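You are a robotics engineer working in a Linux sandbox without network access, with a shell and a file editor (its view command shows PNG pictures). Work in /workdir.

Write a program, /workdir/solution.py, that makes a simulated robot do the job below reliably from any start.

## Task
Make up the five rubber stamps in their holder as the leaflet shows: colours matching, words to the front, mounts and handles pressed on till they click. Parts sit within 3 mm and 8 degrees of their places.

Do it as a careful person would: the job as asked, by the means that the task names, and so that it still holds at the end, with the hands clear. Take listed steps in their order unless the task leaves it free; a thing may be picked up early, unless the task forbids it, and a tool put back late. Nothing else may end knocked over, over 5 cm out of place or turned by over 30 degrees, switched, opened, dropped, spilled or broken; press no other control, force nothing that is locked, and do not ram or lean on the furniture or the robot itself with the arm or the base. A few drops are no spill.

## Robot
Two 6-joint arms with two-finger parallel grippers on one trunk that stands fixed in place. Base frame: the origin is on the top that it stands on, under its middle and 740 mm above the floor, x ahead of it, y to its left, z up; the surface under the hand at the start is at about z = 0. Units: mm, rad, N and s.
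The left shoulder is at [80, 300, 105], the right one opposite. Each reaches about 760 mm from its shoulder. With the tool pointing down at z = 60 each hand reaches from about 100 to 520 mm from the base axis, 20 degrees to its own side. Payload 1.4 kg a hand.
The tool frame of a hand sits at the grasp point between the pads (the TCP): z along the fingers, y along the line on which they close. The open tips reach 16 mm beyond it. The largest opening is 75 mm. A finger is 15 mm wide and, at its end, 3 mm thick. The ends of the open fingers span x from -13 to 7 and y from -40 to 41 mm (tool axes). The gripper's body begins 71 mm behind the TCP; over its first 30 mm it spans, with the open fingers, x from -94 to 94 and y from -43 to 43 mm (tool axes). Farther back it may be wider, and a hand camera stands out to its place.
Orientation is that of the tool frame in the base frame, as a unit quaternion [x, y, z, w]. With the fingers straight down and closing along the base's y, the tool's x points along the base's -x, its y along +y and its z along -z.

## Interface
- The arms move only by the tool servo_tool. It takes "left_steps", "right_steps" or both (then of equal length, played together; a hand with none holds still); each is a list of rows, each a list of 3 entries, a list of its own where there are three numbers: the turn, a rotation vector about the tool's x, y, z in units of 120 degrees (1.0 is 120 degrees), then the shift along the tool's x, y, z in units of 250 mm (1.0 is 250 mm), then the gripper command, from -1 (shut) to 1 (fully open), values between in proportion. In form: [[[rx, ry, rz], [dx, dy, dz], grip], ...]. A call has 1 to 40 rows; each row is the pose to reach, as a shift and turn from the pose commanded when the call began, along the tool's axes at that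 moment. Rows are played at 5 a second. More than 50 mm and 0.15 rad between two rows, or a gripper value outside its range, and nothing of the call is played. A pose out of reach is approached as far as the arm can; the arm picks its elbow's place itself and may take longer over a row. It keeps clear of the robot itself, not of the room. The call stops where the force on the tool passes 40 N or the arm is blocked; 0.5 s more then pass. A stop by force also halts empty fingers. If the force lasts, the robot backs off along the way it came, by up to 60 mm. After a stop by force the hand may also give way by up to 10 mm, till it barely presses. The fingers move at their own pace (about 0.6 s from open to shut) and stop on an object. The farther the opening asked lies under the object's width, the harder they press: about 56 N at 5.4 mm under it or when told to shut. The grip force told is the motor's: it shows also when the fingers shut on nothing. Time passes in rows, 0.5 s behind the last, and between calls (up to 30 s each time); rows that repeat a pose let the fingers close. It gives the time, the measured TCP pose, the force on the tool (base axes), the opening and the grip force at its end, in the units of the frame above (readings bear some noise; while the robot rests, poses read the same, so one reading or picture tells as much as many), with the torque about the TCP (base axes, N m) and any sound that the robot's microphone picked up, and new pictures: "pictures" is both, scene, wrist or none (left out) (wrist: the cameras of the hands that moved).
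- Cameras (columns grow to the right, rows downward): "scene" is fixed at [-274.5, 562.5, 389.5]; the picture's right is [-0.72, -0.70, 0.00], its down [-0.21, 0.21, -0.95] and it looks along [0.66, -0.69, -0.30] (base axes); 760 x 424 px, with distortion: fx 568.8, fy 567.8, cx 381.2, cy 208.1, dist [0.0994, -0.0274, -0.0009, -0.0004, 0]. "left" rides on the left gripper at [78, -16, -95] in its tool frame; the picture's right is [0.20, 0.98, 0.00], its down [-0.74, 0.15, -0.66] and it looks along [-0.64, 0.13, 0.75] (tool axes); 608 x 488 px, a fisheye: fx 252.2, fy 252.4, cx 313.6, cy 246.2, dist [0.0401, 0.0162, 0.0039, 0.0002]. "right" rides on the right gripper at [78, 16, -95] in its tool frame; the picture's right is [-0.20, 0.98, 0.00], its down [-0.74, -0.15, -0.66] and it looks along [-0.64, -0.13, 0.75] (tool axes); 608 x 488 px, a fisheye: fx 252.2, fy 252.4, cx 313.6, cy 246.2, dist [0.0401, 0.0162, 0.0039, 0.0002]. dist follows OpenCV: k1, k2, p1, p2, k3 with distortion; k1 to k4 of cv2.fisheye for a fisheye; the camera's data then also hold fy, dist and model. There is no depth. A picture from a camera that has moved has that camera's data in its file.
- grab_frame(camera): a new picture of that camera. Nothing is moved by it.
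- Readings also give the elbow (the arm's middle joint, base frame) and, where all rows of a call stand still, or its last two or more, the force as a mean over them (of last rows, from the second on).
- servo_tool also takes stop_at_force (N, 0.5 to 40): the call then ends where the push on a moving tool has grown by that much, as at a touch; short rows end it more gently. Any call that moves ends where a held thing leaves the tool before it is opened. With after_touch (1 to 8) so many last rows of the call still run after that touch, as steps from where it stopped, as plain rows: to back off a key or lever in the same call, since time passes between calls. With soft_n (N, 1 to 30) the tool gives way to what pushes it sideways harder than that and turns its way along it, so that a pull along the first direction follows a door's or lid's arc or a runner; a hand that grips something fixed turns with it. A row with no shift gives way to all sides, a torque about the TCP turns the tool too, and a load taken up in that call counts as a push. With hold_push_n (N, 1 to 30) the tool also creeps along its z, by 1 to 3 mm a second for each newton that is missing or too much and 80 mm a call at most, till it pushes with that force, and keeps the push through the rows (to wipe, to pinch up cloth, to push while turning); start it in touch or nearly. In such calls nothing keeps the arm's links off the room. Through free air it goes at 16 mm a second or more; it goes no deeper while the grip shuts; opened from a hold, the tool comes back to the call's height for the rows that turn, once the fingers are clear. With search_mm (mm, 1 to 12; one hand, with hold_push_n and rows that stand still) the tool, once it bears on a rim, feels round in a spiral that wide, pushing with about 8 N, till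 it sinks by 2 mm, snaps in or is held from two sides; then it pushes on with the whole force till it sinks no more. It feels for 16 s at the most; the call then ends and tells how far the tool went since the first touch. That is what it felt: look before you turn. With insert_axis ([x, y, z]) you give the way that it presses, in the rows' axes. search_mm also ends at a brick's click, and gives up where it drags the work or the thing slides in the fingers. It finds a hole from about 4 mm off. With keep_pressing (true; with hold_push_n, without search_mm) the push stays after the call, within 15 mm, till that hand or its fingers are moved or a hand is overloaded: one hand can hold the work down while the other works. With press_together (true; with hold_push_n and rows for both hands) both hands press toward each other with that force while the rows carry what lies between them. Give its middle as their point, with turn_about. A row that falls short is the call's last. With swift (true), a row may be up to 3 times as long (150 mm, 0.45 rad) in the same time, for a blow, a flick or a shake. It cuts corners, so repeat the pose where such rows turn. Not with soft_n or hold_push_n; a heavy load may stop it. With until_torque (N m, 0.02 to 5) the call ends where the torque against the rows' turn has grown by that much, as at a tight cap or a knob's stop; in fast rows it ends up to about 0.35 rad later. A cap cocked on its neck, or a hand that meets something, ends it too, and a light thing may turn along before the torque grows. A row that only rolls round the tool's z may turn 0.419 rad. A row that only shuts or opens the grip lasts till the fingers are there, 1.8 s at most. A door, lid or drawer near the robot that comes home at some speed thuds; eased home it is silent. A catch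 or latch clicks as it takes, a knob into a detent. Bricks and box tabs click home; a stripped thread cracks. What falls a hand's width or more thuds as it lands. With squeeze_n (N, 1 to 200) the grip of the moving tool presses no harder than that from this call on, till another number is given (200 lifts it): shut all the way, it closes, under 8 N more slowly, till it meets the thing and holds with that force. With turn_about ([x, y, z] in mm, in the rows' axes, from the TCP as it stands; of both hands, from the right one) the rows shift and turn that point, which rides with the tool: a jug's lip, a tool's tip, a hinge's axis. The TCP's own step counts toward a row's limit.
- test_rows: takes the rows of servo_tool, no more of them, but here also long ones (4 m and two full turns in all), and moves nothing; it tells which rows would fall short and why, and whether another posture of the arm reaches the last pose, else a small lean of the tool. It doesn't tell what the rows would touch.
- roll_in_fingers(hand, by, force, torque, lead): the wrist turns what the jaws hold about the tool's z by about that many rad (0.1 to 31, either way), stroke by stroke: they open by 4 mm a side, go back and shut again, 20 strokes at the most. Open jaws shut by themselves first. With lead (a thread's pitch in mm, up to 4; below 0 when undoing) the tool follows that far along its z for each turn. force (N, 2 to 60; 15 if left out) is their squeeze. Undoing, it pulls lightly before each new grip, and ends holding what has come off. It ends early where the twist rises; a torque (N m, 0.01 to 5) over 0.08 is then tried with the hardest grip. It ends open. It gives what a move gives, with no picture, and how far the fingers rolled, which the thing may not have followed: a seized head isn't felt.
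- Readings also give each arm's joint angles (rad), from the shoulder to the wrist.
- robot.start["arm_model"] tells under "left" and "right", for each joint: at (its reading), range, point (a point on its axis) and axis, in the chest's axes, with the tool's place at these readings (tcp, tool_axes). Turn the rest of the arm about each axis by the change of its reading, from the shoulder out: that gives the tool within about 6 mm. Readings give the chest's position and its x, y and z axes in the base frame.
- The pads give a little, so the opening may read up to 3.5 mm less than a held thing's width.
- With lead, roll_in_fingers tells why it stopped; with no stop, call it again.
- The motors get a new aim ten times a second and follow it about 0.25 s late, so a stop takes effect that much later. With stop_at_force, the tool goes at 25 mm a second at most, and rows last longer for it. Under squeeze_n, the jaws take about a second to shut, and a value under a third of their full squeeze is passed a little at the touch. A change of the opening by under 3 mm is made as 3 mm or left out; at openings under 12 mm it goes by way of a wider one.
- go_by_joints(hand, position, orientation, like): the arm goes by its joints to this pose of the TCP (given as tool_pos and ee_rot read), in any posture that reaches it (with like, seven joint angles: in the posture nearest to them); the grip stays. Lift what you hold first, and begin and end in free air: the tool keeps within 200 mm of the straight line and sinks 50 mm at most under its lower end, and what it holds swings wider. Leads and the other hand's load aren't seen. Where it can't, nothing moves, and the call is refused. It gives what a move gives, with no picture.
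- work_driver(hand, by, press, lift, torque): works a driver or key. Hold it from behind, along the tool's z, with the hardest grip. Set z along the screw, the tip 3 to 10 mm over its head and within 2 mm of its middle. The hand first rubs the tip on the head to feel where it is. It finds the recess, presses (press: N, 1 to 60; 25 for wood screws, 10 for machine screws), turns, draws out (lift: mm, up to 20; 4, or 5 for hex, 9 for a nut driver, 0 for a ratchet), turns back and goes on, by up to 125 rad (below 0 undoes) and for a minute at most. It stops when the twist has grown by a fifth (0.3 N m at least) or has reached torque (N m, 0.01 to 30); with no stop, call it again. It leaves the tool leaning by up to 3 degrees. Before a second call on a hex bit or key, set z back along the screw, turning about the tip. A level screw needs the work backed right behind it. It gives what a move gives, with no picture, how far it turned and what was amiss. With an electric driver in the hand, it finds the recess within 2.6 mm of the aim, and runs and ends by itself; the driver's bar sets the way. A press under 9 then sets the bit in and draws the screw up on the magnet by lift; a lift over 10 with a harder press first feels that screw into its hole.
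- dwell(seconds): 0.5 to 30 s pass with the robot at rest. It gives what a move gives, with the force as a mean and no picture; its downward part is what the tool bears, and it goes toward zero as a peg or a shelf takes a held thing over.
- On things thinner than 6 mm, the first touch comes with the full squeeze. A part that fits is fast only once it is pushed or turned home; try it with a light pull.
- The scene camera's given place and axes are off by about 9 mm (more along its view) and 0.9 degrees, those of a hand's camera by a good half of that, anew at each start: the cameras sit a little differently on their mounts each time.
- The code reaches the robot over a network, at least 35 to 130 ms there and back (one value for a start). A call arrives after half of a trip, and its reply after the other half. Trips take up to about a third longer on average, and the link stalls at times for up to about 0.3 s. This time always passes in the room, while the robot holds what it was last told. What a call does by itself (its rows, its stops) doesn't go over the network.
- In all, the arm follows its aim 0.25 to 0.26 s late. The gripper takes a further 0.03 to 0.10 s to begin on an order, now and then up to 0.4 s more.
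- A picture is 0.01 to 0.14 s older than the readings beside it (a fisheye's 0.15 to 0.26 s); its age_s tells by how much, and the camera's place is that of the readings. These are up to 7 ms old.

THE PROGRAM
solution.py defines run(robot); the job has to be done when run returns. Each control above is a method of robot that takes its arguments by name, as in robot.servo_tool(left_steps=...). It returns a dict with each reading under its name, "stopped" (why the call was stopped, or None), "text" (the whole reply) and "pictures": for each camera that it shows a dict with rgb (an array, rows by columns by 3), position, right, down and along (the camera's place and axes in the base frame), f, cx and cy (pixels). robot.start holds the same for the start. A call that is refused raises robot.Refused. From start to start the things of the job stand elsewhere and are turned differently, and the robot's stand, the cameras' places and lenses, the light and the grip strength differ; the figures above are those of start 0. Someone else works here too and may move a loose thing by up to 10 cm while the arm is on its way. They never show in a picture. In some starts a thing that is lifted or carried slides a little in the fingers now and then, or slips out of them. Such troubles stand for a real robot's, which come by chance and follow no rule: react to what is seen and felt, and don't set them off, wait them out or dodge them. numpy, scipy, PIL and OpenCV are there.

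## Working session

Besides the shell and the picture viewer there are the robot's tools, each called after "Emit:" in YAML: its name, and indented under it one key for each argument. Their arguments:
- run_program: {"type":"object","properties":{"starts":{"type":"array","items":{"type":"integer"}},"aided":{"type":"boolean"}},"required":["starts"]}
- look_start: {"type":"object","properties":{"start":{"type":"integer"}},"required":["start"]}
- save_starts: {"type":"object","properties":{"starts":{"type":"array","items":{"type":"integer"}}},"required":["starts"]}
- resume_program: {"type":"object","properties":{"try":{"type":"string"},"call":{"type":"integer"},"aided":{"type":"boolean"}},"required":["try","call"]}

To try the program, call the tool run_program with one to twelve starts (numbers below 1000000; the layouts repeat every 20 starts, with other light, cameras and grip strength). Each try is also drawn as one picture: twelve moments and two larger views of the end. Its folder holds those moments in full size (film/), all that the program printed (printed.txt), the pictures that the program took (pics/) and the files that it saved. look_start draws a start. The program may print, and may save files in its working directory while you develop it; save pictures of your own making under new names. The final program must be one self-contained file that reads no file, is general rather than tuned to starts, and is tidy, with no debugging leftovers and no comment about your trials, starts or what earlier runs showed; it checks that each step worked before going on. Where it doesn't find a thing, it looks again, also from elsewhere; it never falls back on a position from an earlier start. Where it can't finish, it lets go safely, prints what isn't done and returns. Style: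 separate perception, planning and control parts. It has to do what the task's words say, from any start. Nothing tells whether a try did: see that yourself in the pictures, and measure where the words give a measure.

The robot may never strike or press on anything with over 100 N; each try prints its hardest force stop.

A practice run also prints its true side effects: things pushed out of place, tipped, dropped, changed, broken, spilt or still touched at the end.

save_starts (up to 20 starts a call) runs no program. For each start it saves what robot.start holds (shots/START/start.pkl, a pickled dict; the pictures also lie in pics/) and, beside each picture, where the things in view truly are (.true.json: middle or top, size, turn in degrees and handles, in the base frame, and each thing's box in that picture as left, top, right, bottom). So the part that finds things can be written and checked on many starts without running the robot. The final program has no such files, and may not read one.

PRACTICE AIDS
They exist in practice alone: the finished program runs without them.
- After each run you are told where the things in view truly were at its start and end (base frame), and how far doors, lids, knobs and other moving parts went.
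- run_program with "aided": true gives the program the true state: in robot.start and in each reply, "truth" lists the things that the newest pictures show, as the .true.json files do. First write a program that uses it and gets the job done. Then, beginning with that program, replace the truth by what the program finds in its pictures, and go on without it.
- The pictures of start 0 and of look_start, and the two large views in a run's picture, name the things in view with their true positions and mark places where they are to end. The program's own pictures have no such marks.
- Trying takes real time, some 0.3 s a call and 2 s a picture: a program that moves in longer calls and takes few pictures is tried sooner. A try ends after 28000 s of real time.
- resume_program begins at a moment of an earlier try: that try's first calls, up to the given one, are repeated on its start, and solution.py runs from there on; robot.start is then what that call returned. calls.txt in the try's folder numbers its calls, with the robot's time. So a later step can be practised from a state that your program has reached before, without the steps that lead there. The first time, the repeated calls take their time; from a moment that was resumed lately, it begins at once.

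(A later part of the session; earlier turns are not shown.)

```bash
cd /workdir; wc -l src/*; cat dev/inject.json; cat dev/t93.py
```

```text
   133 src/a_geometry.py
   290 src/b_shapes.py
    84 src/c_kinematics.py
   219 src/d_world.py
   266 src/e_vision.py
   595 src/f_perception.py
   481 src/g_planning.py
   162 src/h_control.py
   422 src/i_job.py
  2652 total
{}
from replay import *
np.set_printoptions(precision=1,suppress=True,linewidth=200)
run,i,name=sys.argv[1],int(sys.argv[2]),sys.argv[3]
L=get(run,[i])[i]
w,P,by,pic=take(L);part=by[name];print(P.confirm(part,[pic]))
pl=Planner(w);pose=w.pose(part);g=grasps_of(part,pose);tools=pose@g.hold
def pairs(side,frames,outer=OUTER_CAPSULES):
    A=place_capsules(side,outer,frames);B=place_capsules(side,INNER_CAPSULES,frames)
    G=np.array([[capsule_gap(tuple(a[...,[i],:] if a.ndim>1 else a[[i]] for a in A),tuple(b[...,[k],:] if b.ndim>1 else b[[k]] for b in B)) for k in range(len(B[2]))] for i in range(len(A[2]))])
    return np.unravel_index(G.argmin(),G.shape)
for side in SIDES:
    print(side,'base err',w.error((side,'base'))[:3])
    rc=pl.reach_cost(side,tools,PICK_RISE);ok=np.flatnonzero(np.isfinite(rc));cl=Clearance(w,side,[part]);rows=[]
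    for k in ok:
        J=w.joints_for(side,approach(tools[k],PICK_RISE))
        read=self_gap(side,link_frames(side,J));true=self_gap(side,w.true_frames(side,J));t,o,h=cl.at(J,np.minimum([75,g.width[k]+14,g.width[k]+14],75))
        oa=capsule_gap(place_capsules(side,OUTER_CAPSULES,w.true_frames(side,J)),cl.other_arm)
        rows.append((-min(read.min()-7,true.min()-4,oa.min()-7,t.min()),k,read.min(),true.min(),oa.min(),t.min(),h.min(),J[2],rc[k]+g.cost[k]))
    for r in sorted(rows,key=lambda r:r[0])[:9]:
        k=r[1];print('  w %.0f lean %.0f'%(g.width[k],tilt(tools[k]@DOWN)/DEG),g.hold[k][:3,3],'read %.0f true %.0f other %.0f things %.0f h %.0f'%r[2:7],'cost %.0f'%r[8],r[7],pairs(side,link_frames(side,r[7])))
```

```bash
cd /workdir; cat src/g_planning.py
```

```text
# ======================================================================================
# Planning
# ======================================================================================

# Spheres round the links in their own frames, as x, y, z and radius.
LINK_SPHERES = {2: np.array([(0, 0, 0, 48), (55, 0, 55, 48), (120, 0, 60, 38), (180, 0, 60, 38)]),
                3: np.array([(5, 0, 5, 50), (35, 0, -45, 42), (72, 0, -70, 46)]), 4: np.array([(0, 0, 0, 52)])}
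# What the robot keeps apart by itself, as capsules: the link that each rides on, its two ends and its radius.
# Link 6 is the tool and link 7 the table; the capsules of the right arm are given.
INNER_CAPSULES = np.array([
    (7, -3, 0, 0, 0, 0, 21, 46), (7, -10, 0, 50, -2, 0, 79, 26), (7, 11, 0, 61, -140, 0, 488, 10),
    (7, 67, -374, 37, 67, -221, 37, 29), (7, 67, 374, 37, 67, 221, 37, 29),
    (0, 18, 0, -5, 7, -5, -4, 41), (1, 4, -3, 32, -52, 0, 245, 34)], float)
OUTER_CAPSULES = np.array([
    (2, 58, 0, 60, 250, 0, 50, 42), (3, 85, -26, -62, 85, 13, -91, 20), (3, 5, 0, 5, 30, 0, -74, 32),
    (6, -10, 12, -122, 76, 10, -110, 14), (6, 83, 20, -105, 90, 21, -114, 19), (6, -86, -57, -75, -86, 57, -65, 17),
    *[(6, x0, sign * y0, z0, x1, sign * y1, z1, radius) for sign in (-1, 1) for x0, y0, z0, x1, y1, z1, radius
      in ((4, 38, 10, 5, 60, -64, 11), (-7, 37, 6, -77, 58, -64, 13), (-6, 50, -63, -79, 50, -61, 22))]], float)
SELF_MARGIN = 7.0
# An arm that reaches round behind the post hardly gets out again.
BEHIND_POST = (turn(Y, -20 * DEG) @ shift(-410), np.array([300.0, 25, 900]))
FINGER_TIPS = np.array([(-7.3, 0, 16.6), (7.3, 0, 16.6)])
TIP_HEIGHT = 4.8
LEANS, MAX_LEAN = (0, 7, 14, 22, 30, 37, 44, -10, -20, -30, -37, -44), 54 * DEG
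SEAT_DEPTH = {'die': POCKET_DEPTH, 'mount': DIE_PEG, 'handle': HANDLE_PEG}
PICK_RISE, HOVER = 14.0, 25.0
PICK_GAP, RELEASE_GAP = 14.0, 8.0
TRAVEL_FLOOR, TRAVEL_MARGIN = 18.0, 14.0
PRESS_FORCES = (18, 23, 27, 31)
STAGING_COST, RESTAGING_COST, FAILURE_COST = 4.0, 25.0, 20.0
ARM_COST = {'left': 1.5, 'right': 0.0}
PARKED = {'left': (5, 170, 195, 22), 'right': (-28, 220, 195, 22)}

# Grasps of a part: tool poses in the part's frame, the widths between the fingers, and how awkward they are.
Grasps = namedtuple('Grasps', 'hold width cost')
# A move of a part to a pose in the frame of `onto`, which is None for the table.
Transfer = namedtuple('Transfer', 'side hold width onto goal cost')


def other_side(side):
    return SIDES[side == SIDES[0]]


def polar_pose(side, bearing, radius, height, lean):
    """The tool pointing down and leaning outward, at a bearing in degrees from the arm's base."""
    return (shift(*ARM_BASE[side][:2]) @ turn(Z, np.multiply(bearing, DEG)) @ shift(radius, 0, height)
            @ turn(Y, -np.multiply(lean, DEG)) @ DOWN)


def parked_joints(side):
    return inverse(side, polar_pose(side, *PARKED[side]))


def lean_cost(tool):
    return (tilt(tool @ DOWN) / (20 * DEG)) ** 2


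def approach(tool, rise):
    """The poses on the way to a tool pose: hovering, straight above it, and there."""
    above = moved(tool, Z * rise)
    return np.stack([above @ shift(z=-HOVER), above, tool])


def hand_spheres(side):
    """Spheres round a shut hand in the tool's frame, and how each moves along y as the fingers open."""
    finger = []
    for z in (14.5, 8, 0, -10, -22, -35, -48, -60, -72):
        back = np.interp(z, (-72, -40, 13.4), (-80, -53.5, -7.25))
        thickness = np.interp(z, (-55, -46, -12.2, 15), (25, 21.5, 7.5, 2.6))
        finger += [(7.3, 0, z, 0), (7.3, thickness, z, 0), (back / 2, thickness / 2 + 1.3, z, 0), (back, 1.3, z, 0)]
    finger += [(-92, 0, -50, 0), (-92, 21, -50, 0), *[(x, 10.5, -61, 11) for x in (-81, -63, -45, -27)]]
    camera_y = camera_mount(side)[1, 3]
    body = [(x, y, -86, 15) for x in (-80, -55, -30, -8) for y in (-31, 0, 31)]
    body += [(84, camera_y, -106, 23), (50, camera_y, -108, 20), (15, 0, -112, 22), (-44, 0, -115, 36)]
    spheres = np.r_[finger, np.multiply(finger, (1, -1, 1, 1)), body]
    return spheres, np.repeat([0.5, -0.5, 0], (len(finger), len(finger), len(body)))


def place_capsules(side, capsules, frames):
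    """Capsules as both ends and the radius, where the links have these frames."""
    links = np.stack([*frames, np.broadcast_to(np.eye(4), frames[0].shape)], -3)[..., capsules[:, 0].astype(int), :, :]
    ends = transform(links, capsules[:, 1:7].reshape(-1, 2, 3) * (1, 1 if side == 'right' else -1, 1))
    return ends[..., 0, :], ends[..., 1, :], capsules[:, 7]


def capsule_gap(these, those):
    """The least distance between two sets of capsules."""
    (a, b), (c, d) = (end[..., None, :] for end in these[:2]), (end[..., None, :, :] for end in those[:2])
    u, v, w = b - a, d - c, a - c
    uu, uv, vv, uw, vw = ((p * q).sum(-1) for p, q in ((u, u), (u, v), (v, v), (u, w), (v, w)))
    s = np.clip((uv * vw - vv * uw) / (uu * vv - uv ** 2 + 1e-6), 0, 1)
    t = np.clip((uv * s + vw) / (vv + 1e-6), 0, 1)
    s = np.clip((uv * t - uw) / (uu + 1e-6), 0, 1)
    return (norm(w + u * s[..., None] - v * t[..., None], axis=-1) - these[2][:, None] - those[2]).min((-2, -1))


def self_gap(side, frames, outer=OUTER_CAPSULES):
    """How far the outer part of an arm is from its own inner part and from the robot's post."""
    return capsule_gap(place_capsules(side, outer, frames), place_capsules(side, INNER_CAPSULES, frames))


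def corner_points(shape):
    steps = np.array(np.meshgrid((-1, 0, 1), (-1, 0, 1), (-1, 1))).reshape(3, -1).T
    return np.concatenate([transform(box, steps * half) for box, half in shape.boxes])


class Clearance:
    """How far one arm, with what it carries, stays from everything else; the other arm is taken as parked."""

    def __init__(self, world, side, leave_out=(), other_joints=None):
        self.world, self.side = world, side
        load = [thing for thing in world.things if thing.known and thing.parent == side and thing not in leave_out]
        self.boxes, rack = [*world.boxes([*leave_out, *load]), BEHIND_POST], world.things[1]
        # Until a handle has been seen from near by, it may yet stand in any free hole of the rack.
        for handle in [thing for thing in world.things if thing.kind == 'handle' and thing.parent is None and not thing.sure][:1]:
            self.boxes += [(world.pose(rack) @ hole @ box, half)
                           for hole in world.free_holes() for box, half in handle.shape.boxes]
        self.hand, self.opens = hand_spheres(side)
        self.outer = OUTER_CAPSULES
        for thing in load:
            points = transform(world.local_pose(thing), corner_points(thing.shape))
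            self.hand, self.opens = np.r_[self.hand, np.c_[points, 0 * points[:, 0]]], np.r_[self.opens, 0 * points[:, 0]]
            length = np.outer((-18, 18), Z if thing.kind == 'handle' else X)
            ends = transform(world.local_pose(thing), centre_of(thing.shape) + length)
            self.outer = np.r_[self.outer, [(6, *(ends * (1, 1 if side == 'right' else -1, 1)).ravel(), 28)]]
        other = other_side(side)
        frames = world.true_frames(other, parked_joints(other) if other_joints is None else other_joints)
        self.other_arm = place_capsules(other, np.r_[INNER_CAPSULES[-2:], OUTER_CAPSULES], frames)

    def at(self, joints, opening):
        """For each row of readings, the distances to things and to the robot itself, and the height of the lowest point.

        The robot keeps clear of itself by its readings, so that distance is reckoned both ways.
        """
        frames = self.world.true_frames(self.side, joints)
        hand = self.hand[:, :3] + Y * (self.opens * np.reshape(opening, (-1, 1)))[..., None]
        radii = np.concatenate([self.hand[:, 3]] + [spheres[:, 3] for spheres in LINK_SPHERES.values()])
        links = [transform(frames[i], spheres[:, :3]) for i, spheres in LINK_SPHERES.items()]
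        points = np.concatenate([transform(frames[6], hand), *links], 1)
        own = [self_gap(self.side, link_frames(self.side, joints)) - SELF_MARGIN, self_gap(self.side, frames, self.outer) - 4,
               capsule_gap(place_capsules(self.side, self.outer, frames), self.other_arm) - SELF_MARGIN]
        own += [100 * norm((joints - barred) * (1, 1, 1, 0.5, 0.5, 0.2), axis=1) - 12 for barred in self.world.barred[self.side]]
        things = (self.near(points[:, radii == 0], points[:, radii > 0], radii) - radii).min(1)
        return things, np.min(own, axis=0), (points[..., 2] - radii).min(1)

    def near(self, fine, coarse, radii):
        """Distances to the boxes, leaving out those that are far from all the points."""
        distances = np.zeros((len(fine), len(radii)))
        for points, columns, reach in ((fine, radii == 0, 30), (coarse, radii > 0, 80)):
            low, high = points.min((0, 1)) - reach, points.max((0, 1)) + reach
            close = [(box, half) for box, half in self.boxes
                     if (np.abs(box[:3, 3] - (low + high) / 2) < np.abs(box[:3, :3]) @ half + (high - low) / 2).all()]
            distances[:, columns] = Boxes(close).distance(points)
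        return distances


def handle_grasps(pose):
    """Grasps round the knob of a handle or, where room is short, its neck: tool poses with their widths and costs."""
    axis = pose[:3, 2]
    ways = [(KNOB_MIDDLE, KNOB_WIDTH, lean, back, cost) for lean in LEANS for back, cost in ((7, 0), (12, 6))]
    if abs(axis[2]) > 0.9:
        closings = turn(axis, np.arange(0, 360, 15) * DEG)[:, :3, :3] @ pose[:3, 0]
    else:
        closings = np.outer((-1, 1), np.cross(Z, axis))
        ways += [(NECK_MIDDLE, NECK_WIDTH, lean, back, 30) for lean in LEANS if abs(lean) < 25 for back in (11, 13)]
    for closing, (middle, width, lean, back, cost) in product(unit(closings), ways):
        tool = moved(pointing_down(closing) @ turn(Y, -lean * DEG) @ shift(z=-back), transform(pose, middle))
        yield moved(tool, Z * max(TIP_HEIGHT - transform(tool, FINGER_TIPS)[:, 2].min(), 0)), width, cost + 20 * closing[2] ** 2


def block_grasps(part, pose):
    """The same for a die or mount. The fingertips have to stay over the holder when a die is in its pocket."""
    (box, half), axes, upright = part.shape.boxes[0], pose[:3, :3].T, pose[2, 2] > 0.9
    for k, sign in product(np.flatnonzero(np.abs(axes[:, 2]) < 0.6), (-1, 1)):
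        straight = pointing_down(sign * axes[k])
        long, tall = sorted({0, 1, 2} - {k}, key=lambda i: abs(axes[i, 2]))
        # Heights of the fingertips over the part's lower face, and their costs.
        if half[tall] > 6:
            levels = [(TIP_HEIGHT, 0), (half[tall] - 3, 1), (2 * half[tall] - 6, 4)]
        else:
            levels = [(POCKET_DEPTH + 0.7, 0), (4, 0), (POCKET_DEPTH + 2.3, 30)]
        for lean, offset, skew_by, (level, cost) in product(LEANS, (0, -0.35, 0.35, -0.7, 0.7), (0, -18, 18), levels):
            if skew_by and (lean < 30 or not upright) or level < TIP_HEIGHT and upright and abs(lean) < 20:
                continue
            spot = transform(pose, box[:3, 3]) + axes[long] * offset * half[long]
            tool = moved(turn(Z, skew_by * DEG) @ straight @ turn(Y, -lean * DEG) @ shift(z=-11), spot)
            tool[2, 3] += spot[2] - half[tall] + level - transform(tool, FINGER_TIPS)[:, 2].min()
            yield tool, 2 * half[k], (cost + 0.05 * level + (offset * half[long] / 7) ** 2
                                      + 12 * bool(skew_by) + 20 * axes[k, 2] ** 2)


def pointing_down(closing):
    along = unit(np.cross(closing, -Z))
    return make_pose(np.c_[along, closing, np.cross(along, closing)])


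def grasps_of(part, pose):
    """The ways to take a part that has this pose, with the fingers coming from above."""
    tools, widths, costs = map(np.array, zip(*(handle_grasps(pose) if part.kind == 'handle' else block_grasps(part, pose))))
    return Grasps(inv(pose) @ tools, widths, costs - costs.min())


class Search:
    """Where to try next for an opening that may lie a little off where it is seen."""

    STEP, CAPTURE, SCATTER = 0.2, 0.75, 0.6
    SPOTS = np.moveaxis(np.mgrid[-22:23, -22:23], 0, -1) * STEP

    def __init__(self, doubt):
        self.belief = (1 + (norm(self.SPOTS, axis=-1) / doubt) ** 2 / 4) ** -3

    def best(self):
        return self.SPOTS.reshape(-1, 2)[cv2.GaussianBlur(self.belief, (0, 0), self.SCATTER / self.STEP).argmax()]

    def rule_out(self, spot):
        self.belief *= 1 - 0.9 / (1 + (norm(self.SPOTS - spot, axis=-1) / self.CAPTURE) ** 6)


class Planner:
    """Chooses grasps, places and paths in the world as it is known."""

    def __init__(self, world):
        self.world = world
        self.holder = world.things[0]
        self.stagings, self.failed_poses = Counter(), []

    def seat_of(self, part):
        """What a part belongs on, and its pose there."""
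        if part.kind == 'die':
            return self.holder, shift(POCKET_X[part.colour], 0, HOLDER_SIZE[2] - POCKET_DEPTH)
        kind, height = ('die', DIE_HEIGHT) if part.kind == 'mount' else ('mount', MOUNT_HEIGHT - HANDLE_PEG)
        return next(thing for thing in self.world.things if (thing.kind, thing.colour) == (kind, part.colour)), shift(z=height)

    def seat_goals(self, part):
        """The same, with every way that the part may be turned there."""
        onto, seat = self.seat_of(part)
        return onto, seat @ turn(Z, np.arange(0, 360, 15 if part.kind == 'handle' else 360) * DEG)

    def is_at_seat(self, part):
        onto, seat = self.seat_of(part)
        return onto.known and part.known and sits_in(part, self.world.local_pose_in(part, onto), seat)

    # ---- how well an arm gets to a pose ----

    def reach_cost(self, side, tool, rise):
        """The cost of nearing the joints' limits, of leaning, which weighs more at a seat, and of repeating a failure."""
        if len(tool) > 1 and tool.size > 1e5:
            return np.concatenate([self.reach_cost(side, some, rise) for some in np.array_split(tool, 2)])
        room = joint_room(self.world.joints_for(side, approach(tool, rise))).min(0)
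        cost = (np.maximum(0.25 - room, 0) / 0.09) ** 2 + lean_cost(tool) * (1 if rise == PICK_RISE else 3)
        for failed in self.failed_poses:
            apart, turned = norm((tool - failed)[..., :3, 3], axis=-1), norm((tool - failed)[..., :3, :3], axis=(-2, -1))
            cost += FAILURE_COST / (1 + (apart / 25) ** 4 + (turned / np.sqrt(2) / (12 * DEG)) ** 4)
        return np.where(room > 0.04, cost, np.inf)

    def crowding_cost(self, clearance, tool, rise, opening):
        """For tool poses in reach, the cost of coming close to things on the way there."""
        cost = np.zeros(len(tool))
        for poses, width in zip(approach(tool, rise), (MAX_OPENING, opening, opening)):
            *gaps, height = clearance.at(self.world.joints_for(clearance.side, poses), np.minimum(width, MAX_OPENING))
            gap = np.minimum(*gaps)
            cost = np.maximum(cost, np.where((gap > 2) & (height > 3), (np.maximum(8 - gap, 0) / 2.5) ** 2, np.inf))
        return cost

    def pick_costs(self, side, part, pose, grasps):
        tools = pose @ grasps.hold
        cost = grasps.cost + self.reach_cost(side, tools, PICK_RISE)
        ok = np.isfinite(cost)
        if ok.any():
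            cost[ok] += self.crowding_cost(Clearance(self.world, side, [part]), tools[ok], PICK_RISE, grasps.width[ok] + PICK_GAP)
        return cost

    def place_cost(self, clearance, part, onto, goal, hold, width):
        """The cost of putting a part down with one grasp."""
        tool, rise = (self.world.pose(onto) @ goal @ hold)[None], self.rise(part, onto)
        cost = self.reach_cost(clearance.side, tool, rise)[0]
        if np.isfinite(cost):
            lift = 0 if onto is None else 8
            cost += self.crowding_cost(clearance, moved(tool, Z * lift), rise - lift, width + RELEASE_GAP)[0]
            tips = transform(goal @ hold, FINGER_TIPS)[:, 2].min() - goal[2, 3]
            if onto is self.holder and tips < POCKET_DEPTH:
                return np.inf
            if onto not in (None, self.holder) and not self.can_press(clearance.side, tool[0]):
                return np.inf
        return cost

    def can_press(self, side, tool):
        """Whether the arm may be aimed as far beyond a tool pose as the hardest press asks."""
        joints = self.world.joints_for(side, tool)
        joints = joints + PRESS_FORCES[-1] * give_under_load(link_frames(side, joints), tool[:3, 3])
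        return joint_room(joints) > 0.02 and self_gap(side, link_frames(side, joints)) > SELF_MARGIN

    @staticmethod
    def rise(part, onto):
        return PICK_RISE if onto is None else SEAT_DEPTH[part.kind] + 10

    # ---- moving a part ----

    def cheapest(self, part, grasps, costs, onto, goals, goal_costs):
        """The best pair of a grasp and a goal; `costs` holds those of the grasps for each arm."""
        best = None
        for side, cost in costs.items() if len(goals) else ():
            ok = np.isfinite(cost) & (tilt(self.world.pose(onto) @ goals[0] @ grasps.hold @ DOWN) < MAX_LEAN)
            if onto is None:
                ok &= transform(goals[0] @ grasps.hold, FINGER_TIPS)[..., 2].min(1) > 3
            if not ok.any():
                continue
            own, cost = select(select(grasps, ok), np.argsort(cost[ok])[:300]), np.sort(cost[ok])[:300]
            clearance, base = Clearance(self.world, side, [part]), cost + goal_costs[:, None]
            total = base + self.reach_cost(side, (self.world.pose(onto) @ goals)[:, None] @ own.hold, self.rise(part, onto))
            for _ in range(min(30 * len(cost), 200)):
                i, k = np.unravel_index(total.argmin(), total.shape)
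                if total[i, k] >= (best.cost if best else np.inf):
                    break
                total[i, k] = np.inf
                full = base[i, k] + self.place_cost(clearance, part, onto, goals[i], own.hold[k], own.width[k])
                if full < (best.cost if best else np.inf):
                    best = Transfer(side, own.hold[k], own.width[k], onto, goals[i], full)
        return best

    def to_seat(self, part, grasps, costs):
        onto, goals = self.seat_goals(part)
        costs = {side: cost + grasps.cost for side, cost in costs.items()}
        return self.cheapest(part, grasps, costs, onto, goals, np.zeros(len(goals)))

    def free_places(self, part):
        """Level poses on bare table, within the outline of the arms' bases and the things on it, and their costs."""
        others = [thing for thing in self.world.things if thing.known and thing is not part]
        corners = [self.world.pose(thing)[:2, 3] for thing in others] + [base[:2] for base in ARM_BASE.values()]
        spots = np.array([(x, y, 0.0) for x in range(130, 480, 28) for y in range(-560, 300, 28)])
        room = Boxes(self.world.boxes([part])).distance(spots + 10 * Z)
        keep = (Delaunay(corners).find_simplex(spots[:, :2]) >= 0) & (room > 48)
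        way = sum(norm(spots - self.world.middle(thing), axis=1) for thing in (part, self.holder) if thing.known)
        costs = (np.maximum(80 - room, 0) / 20) ** 2 + way / 400
        best = np.flatnonzero(keep)[np.argsort(costs[keep])[:60]]
        places = make_pose(position=spots[best])[:, None] @ turn(Z, np.arange(0, 360, 30) * DEG)
        return places.reshape(-1, 4, 4), np.repeat(costs[best], 12) + STAGING_COST

    def to_table(self, part, grasps, costs):
        """The best place to set a part down so that it can be taken to its seat from there."""
        places, cost = self.free_places(part)
        goals = places @ resting_poses(part.kind, part.colour)[0]
        return self.cheapest(part, grasps, costs, None, goals, cost + self.onward_costs(part, goals))

    def tip_over(self, part, grasps, costs):
        """The best way to stand a part on an edge, as near to its usual way up as the hand can lean, to drop back from there."""
        (places, place_costs), best = self.free_places(part), None
        # A hand can lean farthest at a middling distance from its arm's base.
        place_costs += np.min([((norm(places[:, :2, 3] - base[:2], axis=1) - 380) / 80) ** 2 for base in ARM_BASE.values()], 0)
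        poses = (turn(Y, -np.array(LEANS) * DEG) @ DOWN)[:, None] @ inv(grasps.hold)
        poses = moved(poses, -transform(poses, centre_of(part.shape)[None])[..., 0, :])
        poses = moved(poses, -Z * transform(poses, corner_points(part.shape))[..., 2:].min(-2))
        left_over = np.abs(tilt(poses) - tilt(resting_poses(part.kind, part.colour)[0])) / DEG
        left_over[transform(poses @ grasps.hold, FINGER_TIPS)[..., 2].min(-1) < 3.5] = np.inf
        options = [(total[k], side, pose[k], k) for side, cost in costs.items()
                   for pose, total in zip(poses, cost + 20 + np.maximum(left_over, 30)) for k in np.argsort(total)[:4]]
        for total, side, pose, k in sorted(options, key=lambda option: option[0]):
            if total + place_costs.min(initial=np.inf) >= (best.cost if best else np.inf):
                break
            found = self.cheapest(part, select(grasps, [k]), {side: np.array([total])}, None, places @ pose, place_costs)
            best = min(filter(None, (best, found)), key=lambda transfer: transfer.cost, default=None)
        return best

    def out_of_hand(self, part, width):
        """A pose to leave the part in the hand in, or None."""
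        grasps = Grasps(inv(self.world.local_pose(part))[None], np.array([width]), np.zeros(1))
        costs = {part.parent: np.zeros(1)}
        transfer = self.holder.known and self.to_table(part, grasps, costs) or self.tip_over(part, grasps, costs)
        return transfer and transfer.goal

    def onward_costs(self, part, poses):
        """Roughly what it will cost to take a part from each of these poses to its seat."""
        grasps = grasps_of(part, resting_poses(part.kind, part.colour)[0])
        onto, goals = self.seat_goals(part)
        costs = np.full(len(poses), 60.0)
        for side in SIDES:
            tools = (self.world.pose(onto) @ goals)[:, None] @ grasps.hold
            there = 2 * grasps.cost + self.reach_cost(side, tools, self.rise(part, onto)).min(0) + ARM_COST[side]
            best = np.argsort(there)[:16]
            costs = np.minimum(costs, (there[best] + self.reach_cost(side, poses[:, None] @ grasps.hold[best], PICK_RISE)).min(1))
        return costs

    def transfer(self, part):
        """The next move for a part that lies somewhere: to its seat, or to a better place first."""
        pose = self.world.pose(part)
        grasps = grasps_of(part, pose)
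        costs = {side: self.pick_costs(side, part, pose, grasps) + ARM_COST[side] for side in SIDES}
        direct = self.to_seat(part, grasps, costs)
        reluctance = RESTAGING_COST * self.stagings[part]
        if direct and direct.cost < STAGING_COST + 2 + reluctance:
            return direct
        staged = self.to_table(part, grasps, costs)
        if direct and not (staged and staged.cost + reluctance < direct.cost):
            return direct
        return staged or self.tip_over(part, grasps, costs)

    def in_place(self, part):
        """The best grasp to press on a part where it is, or None."""
        pose = self.world.pose(part)
        grasps = grasps_of(part, pose)
        awkwardness = 2 * (grasps.cost + lean_cost(pose @ grasps.hold))
        costs = {side: self.pick_costs(side, part, pose, grasps) + awkwardness for side in SIDES}
        options = (Transfer(side, grasps.hold[i], grasps.width[i], None, None, cost[i] + ARM_COST[side])
                   for side, cost in costs.items() for i in np.flatnonzero(np.isfinite(cost)))
        return next((grasp for grasp in sorted(options, key=lambda grasp: grasp.cost)
                     if self.can_press(grasp.side, pose @ grasp.hold)), None)

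    # ---- moving an empty hand ----

    def is_roomy(self, side, joints):
        """For each row of readings, whether an open hand stands well clear of everything there."""
        ok = (joint_room(joints) > 0.08) & (joints[:, 2] > 0.68)
        if ok.any():
            gap, own_gap, height = Clearance(self.world, side).at(joints[ok], MAX_OPENING)
            ok[ok] = (gap > 18) & (own_gap > 12) & (height > 40)
        return ok

    def viewpoint(self, spot, leave_out, tried):
        """An arm and a tool pose for a close, open look at a spot, away from the eyes already tried."""
        blockers, options = Boxes(self.world.boxes(leave_out)), []
        around = spot + np.array([(0, 0, 0), (18, 0, 0), (-18, 0, 0), (0, 18, 0), (0, -18, 0)])
        for side in SIDES:
            bearing = np.arctan2(*(spot - ARM_BASE[side])[1::-1])
            # The spot is seen next to the fingertips or, if it lies close to the arm's base, well short of them.
            swing, lean, distance, short = map(np.ravel, np.meshgrid((0, -35, 35, -70, 70), (0, 14, 28, 40),
                                                                     (175, 215, 270, 340), (0, 21)))
            turns = turn(Z, bearing + swing * DEG) @ turn(Y, -lean * DEG) @ DOWN
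            eyes = spot - distance[:, None] * (turns @ turn(Y, (short - 21) * DEG))[:, :3, 2]
            tools = make_pose(position=eyes) @ turns @ shift(*-camera_mount(side)[:3, 3])
            joints = self.world.joints_for(side, tools)
            for i in np.flatnonzero(self.is_roomy(side, joints)):
                hidden = blockers.hide(eyes[i], around).mean()
                cost = distance[i] + 1.5 * lean[i] + 0.3 * abs(swing[i]) + 3 * short[i] + 20 * (side == 'left') + 300 * hidden
                options.append((cost + sum(max(0, 300 - 2.5 * norm(eyes[i] - eye)) for eye in tried), side, tools[i]))
        return min(options, key=lambda option: option[0])[1:] if options else None

    def route(self, side, goal, opening):
        """Readings of the joints that lead to the goal by straight moves with room to spare, or None."""
        ends = np.array([self.world.joints[side], goal])
        raised = []
        for joints in (*ends, ends.mean(0)):
            tool, outward = self.world.true_frames(side, joints)[-1], turn(Z, joints[0])[:3, 0]
            for rise, inward, lean in product((15, 35, 60, 95), (0, 45), (0, 15)):
                turned = turn(np.cross(outward, Z), lean * DEG) @ tool
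                raised.append(make_pose(turned[:3, :3], tool[:3, 3] + Z * rise - outward * inward))
        bearing, radius, height = (grid.ravel() for grid in np.meshgrid(np.arange(-140, 141, 20), (200, 310), (130, 190)))
        ring = inverse(side, polar_pose(side, bearing, radius, height, 20))
        ring[:, 5] = ends[:, 5].mean()
        raised = self.world.joints_for(side, np.array(raised))
        vias = np.r_[raised, raised[::5] + 0.3 * np.eye(6)[0], raised[::5] - 0.3 * np.eye(6)[0], ring]
        vias = vias[joint_room(vias) > 0.05]
        clearance = Clearance(self.world, side, (), self.world.joints[other_side(side)])

        def spare(joints):
            gap, own_gap, lowest = clearance.at(joints, opening)
            return np.min([gap, own_gap + TRAVEL_MARGIN - 3, lowest - TRAVEL_FLOOR], axis=0)

        def is_clear(start, end):
            joints = np.linspace(start, end, int(np.abs(end - start).sum() / 0.035) + 2)
            away = cdist(forward(side, joints)[:, :3, 3], places[:2])
            return (spare(joints) > np.minimum((at_ends - 1 + 0.1 * away).min(1), TRAVEL_MARGIN)).all()

        nodes = np.r_[ends, vias[spare(vias) > TRAVEL_MARGIN]]
        places, at_ends = forward(side, nodes)[:, :3, 3], spare(ends)
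        lengths, checked = cdist(places, places) + 40 * cdist(nodes, nodes) + 30, set()
        while True:
            before = dijkstra(lengths, indices=1, return_predecessors=True)[1]
            if before[0] < 0:
                return None
            path = [0]
            while path[-1] != 1:
                path.append(before[path[-1]])
            for a, b in zip(path, path[1:]):
                if (a, b) not in checked and not is_clear(nodes[a], nodes[b]):
                    lengths[a, b] = lengths[b, a] = np.inf
                    break
                checked.add((a, b))
            else:
                return nodes[path[1:]]
```

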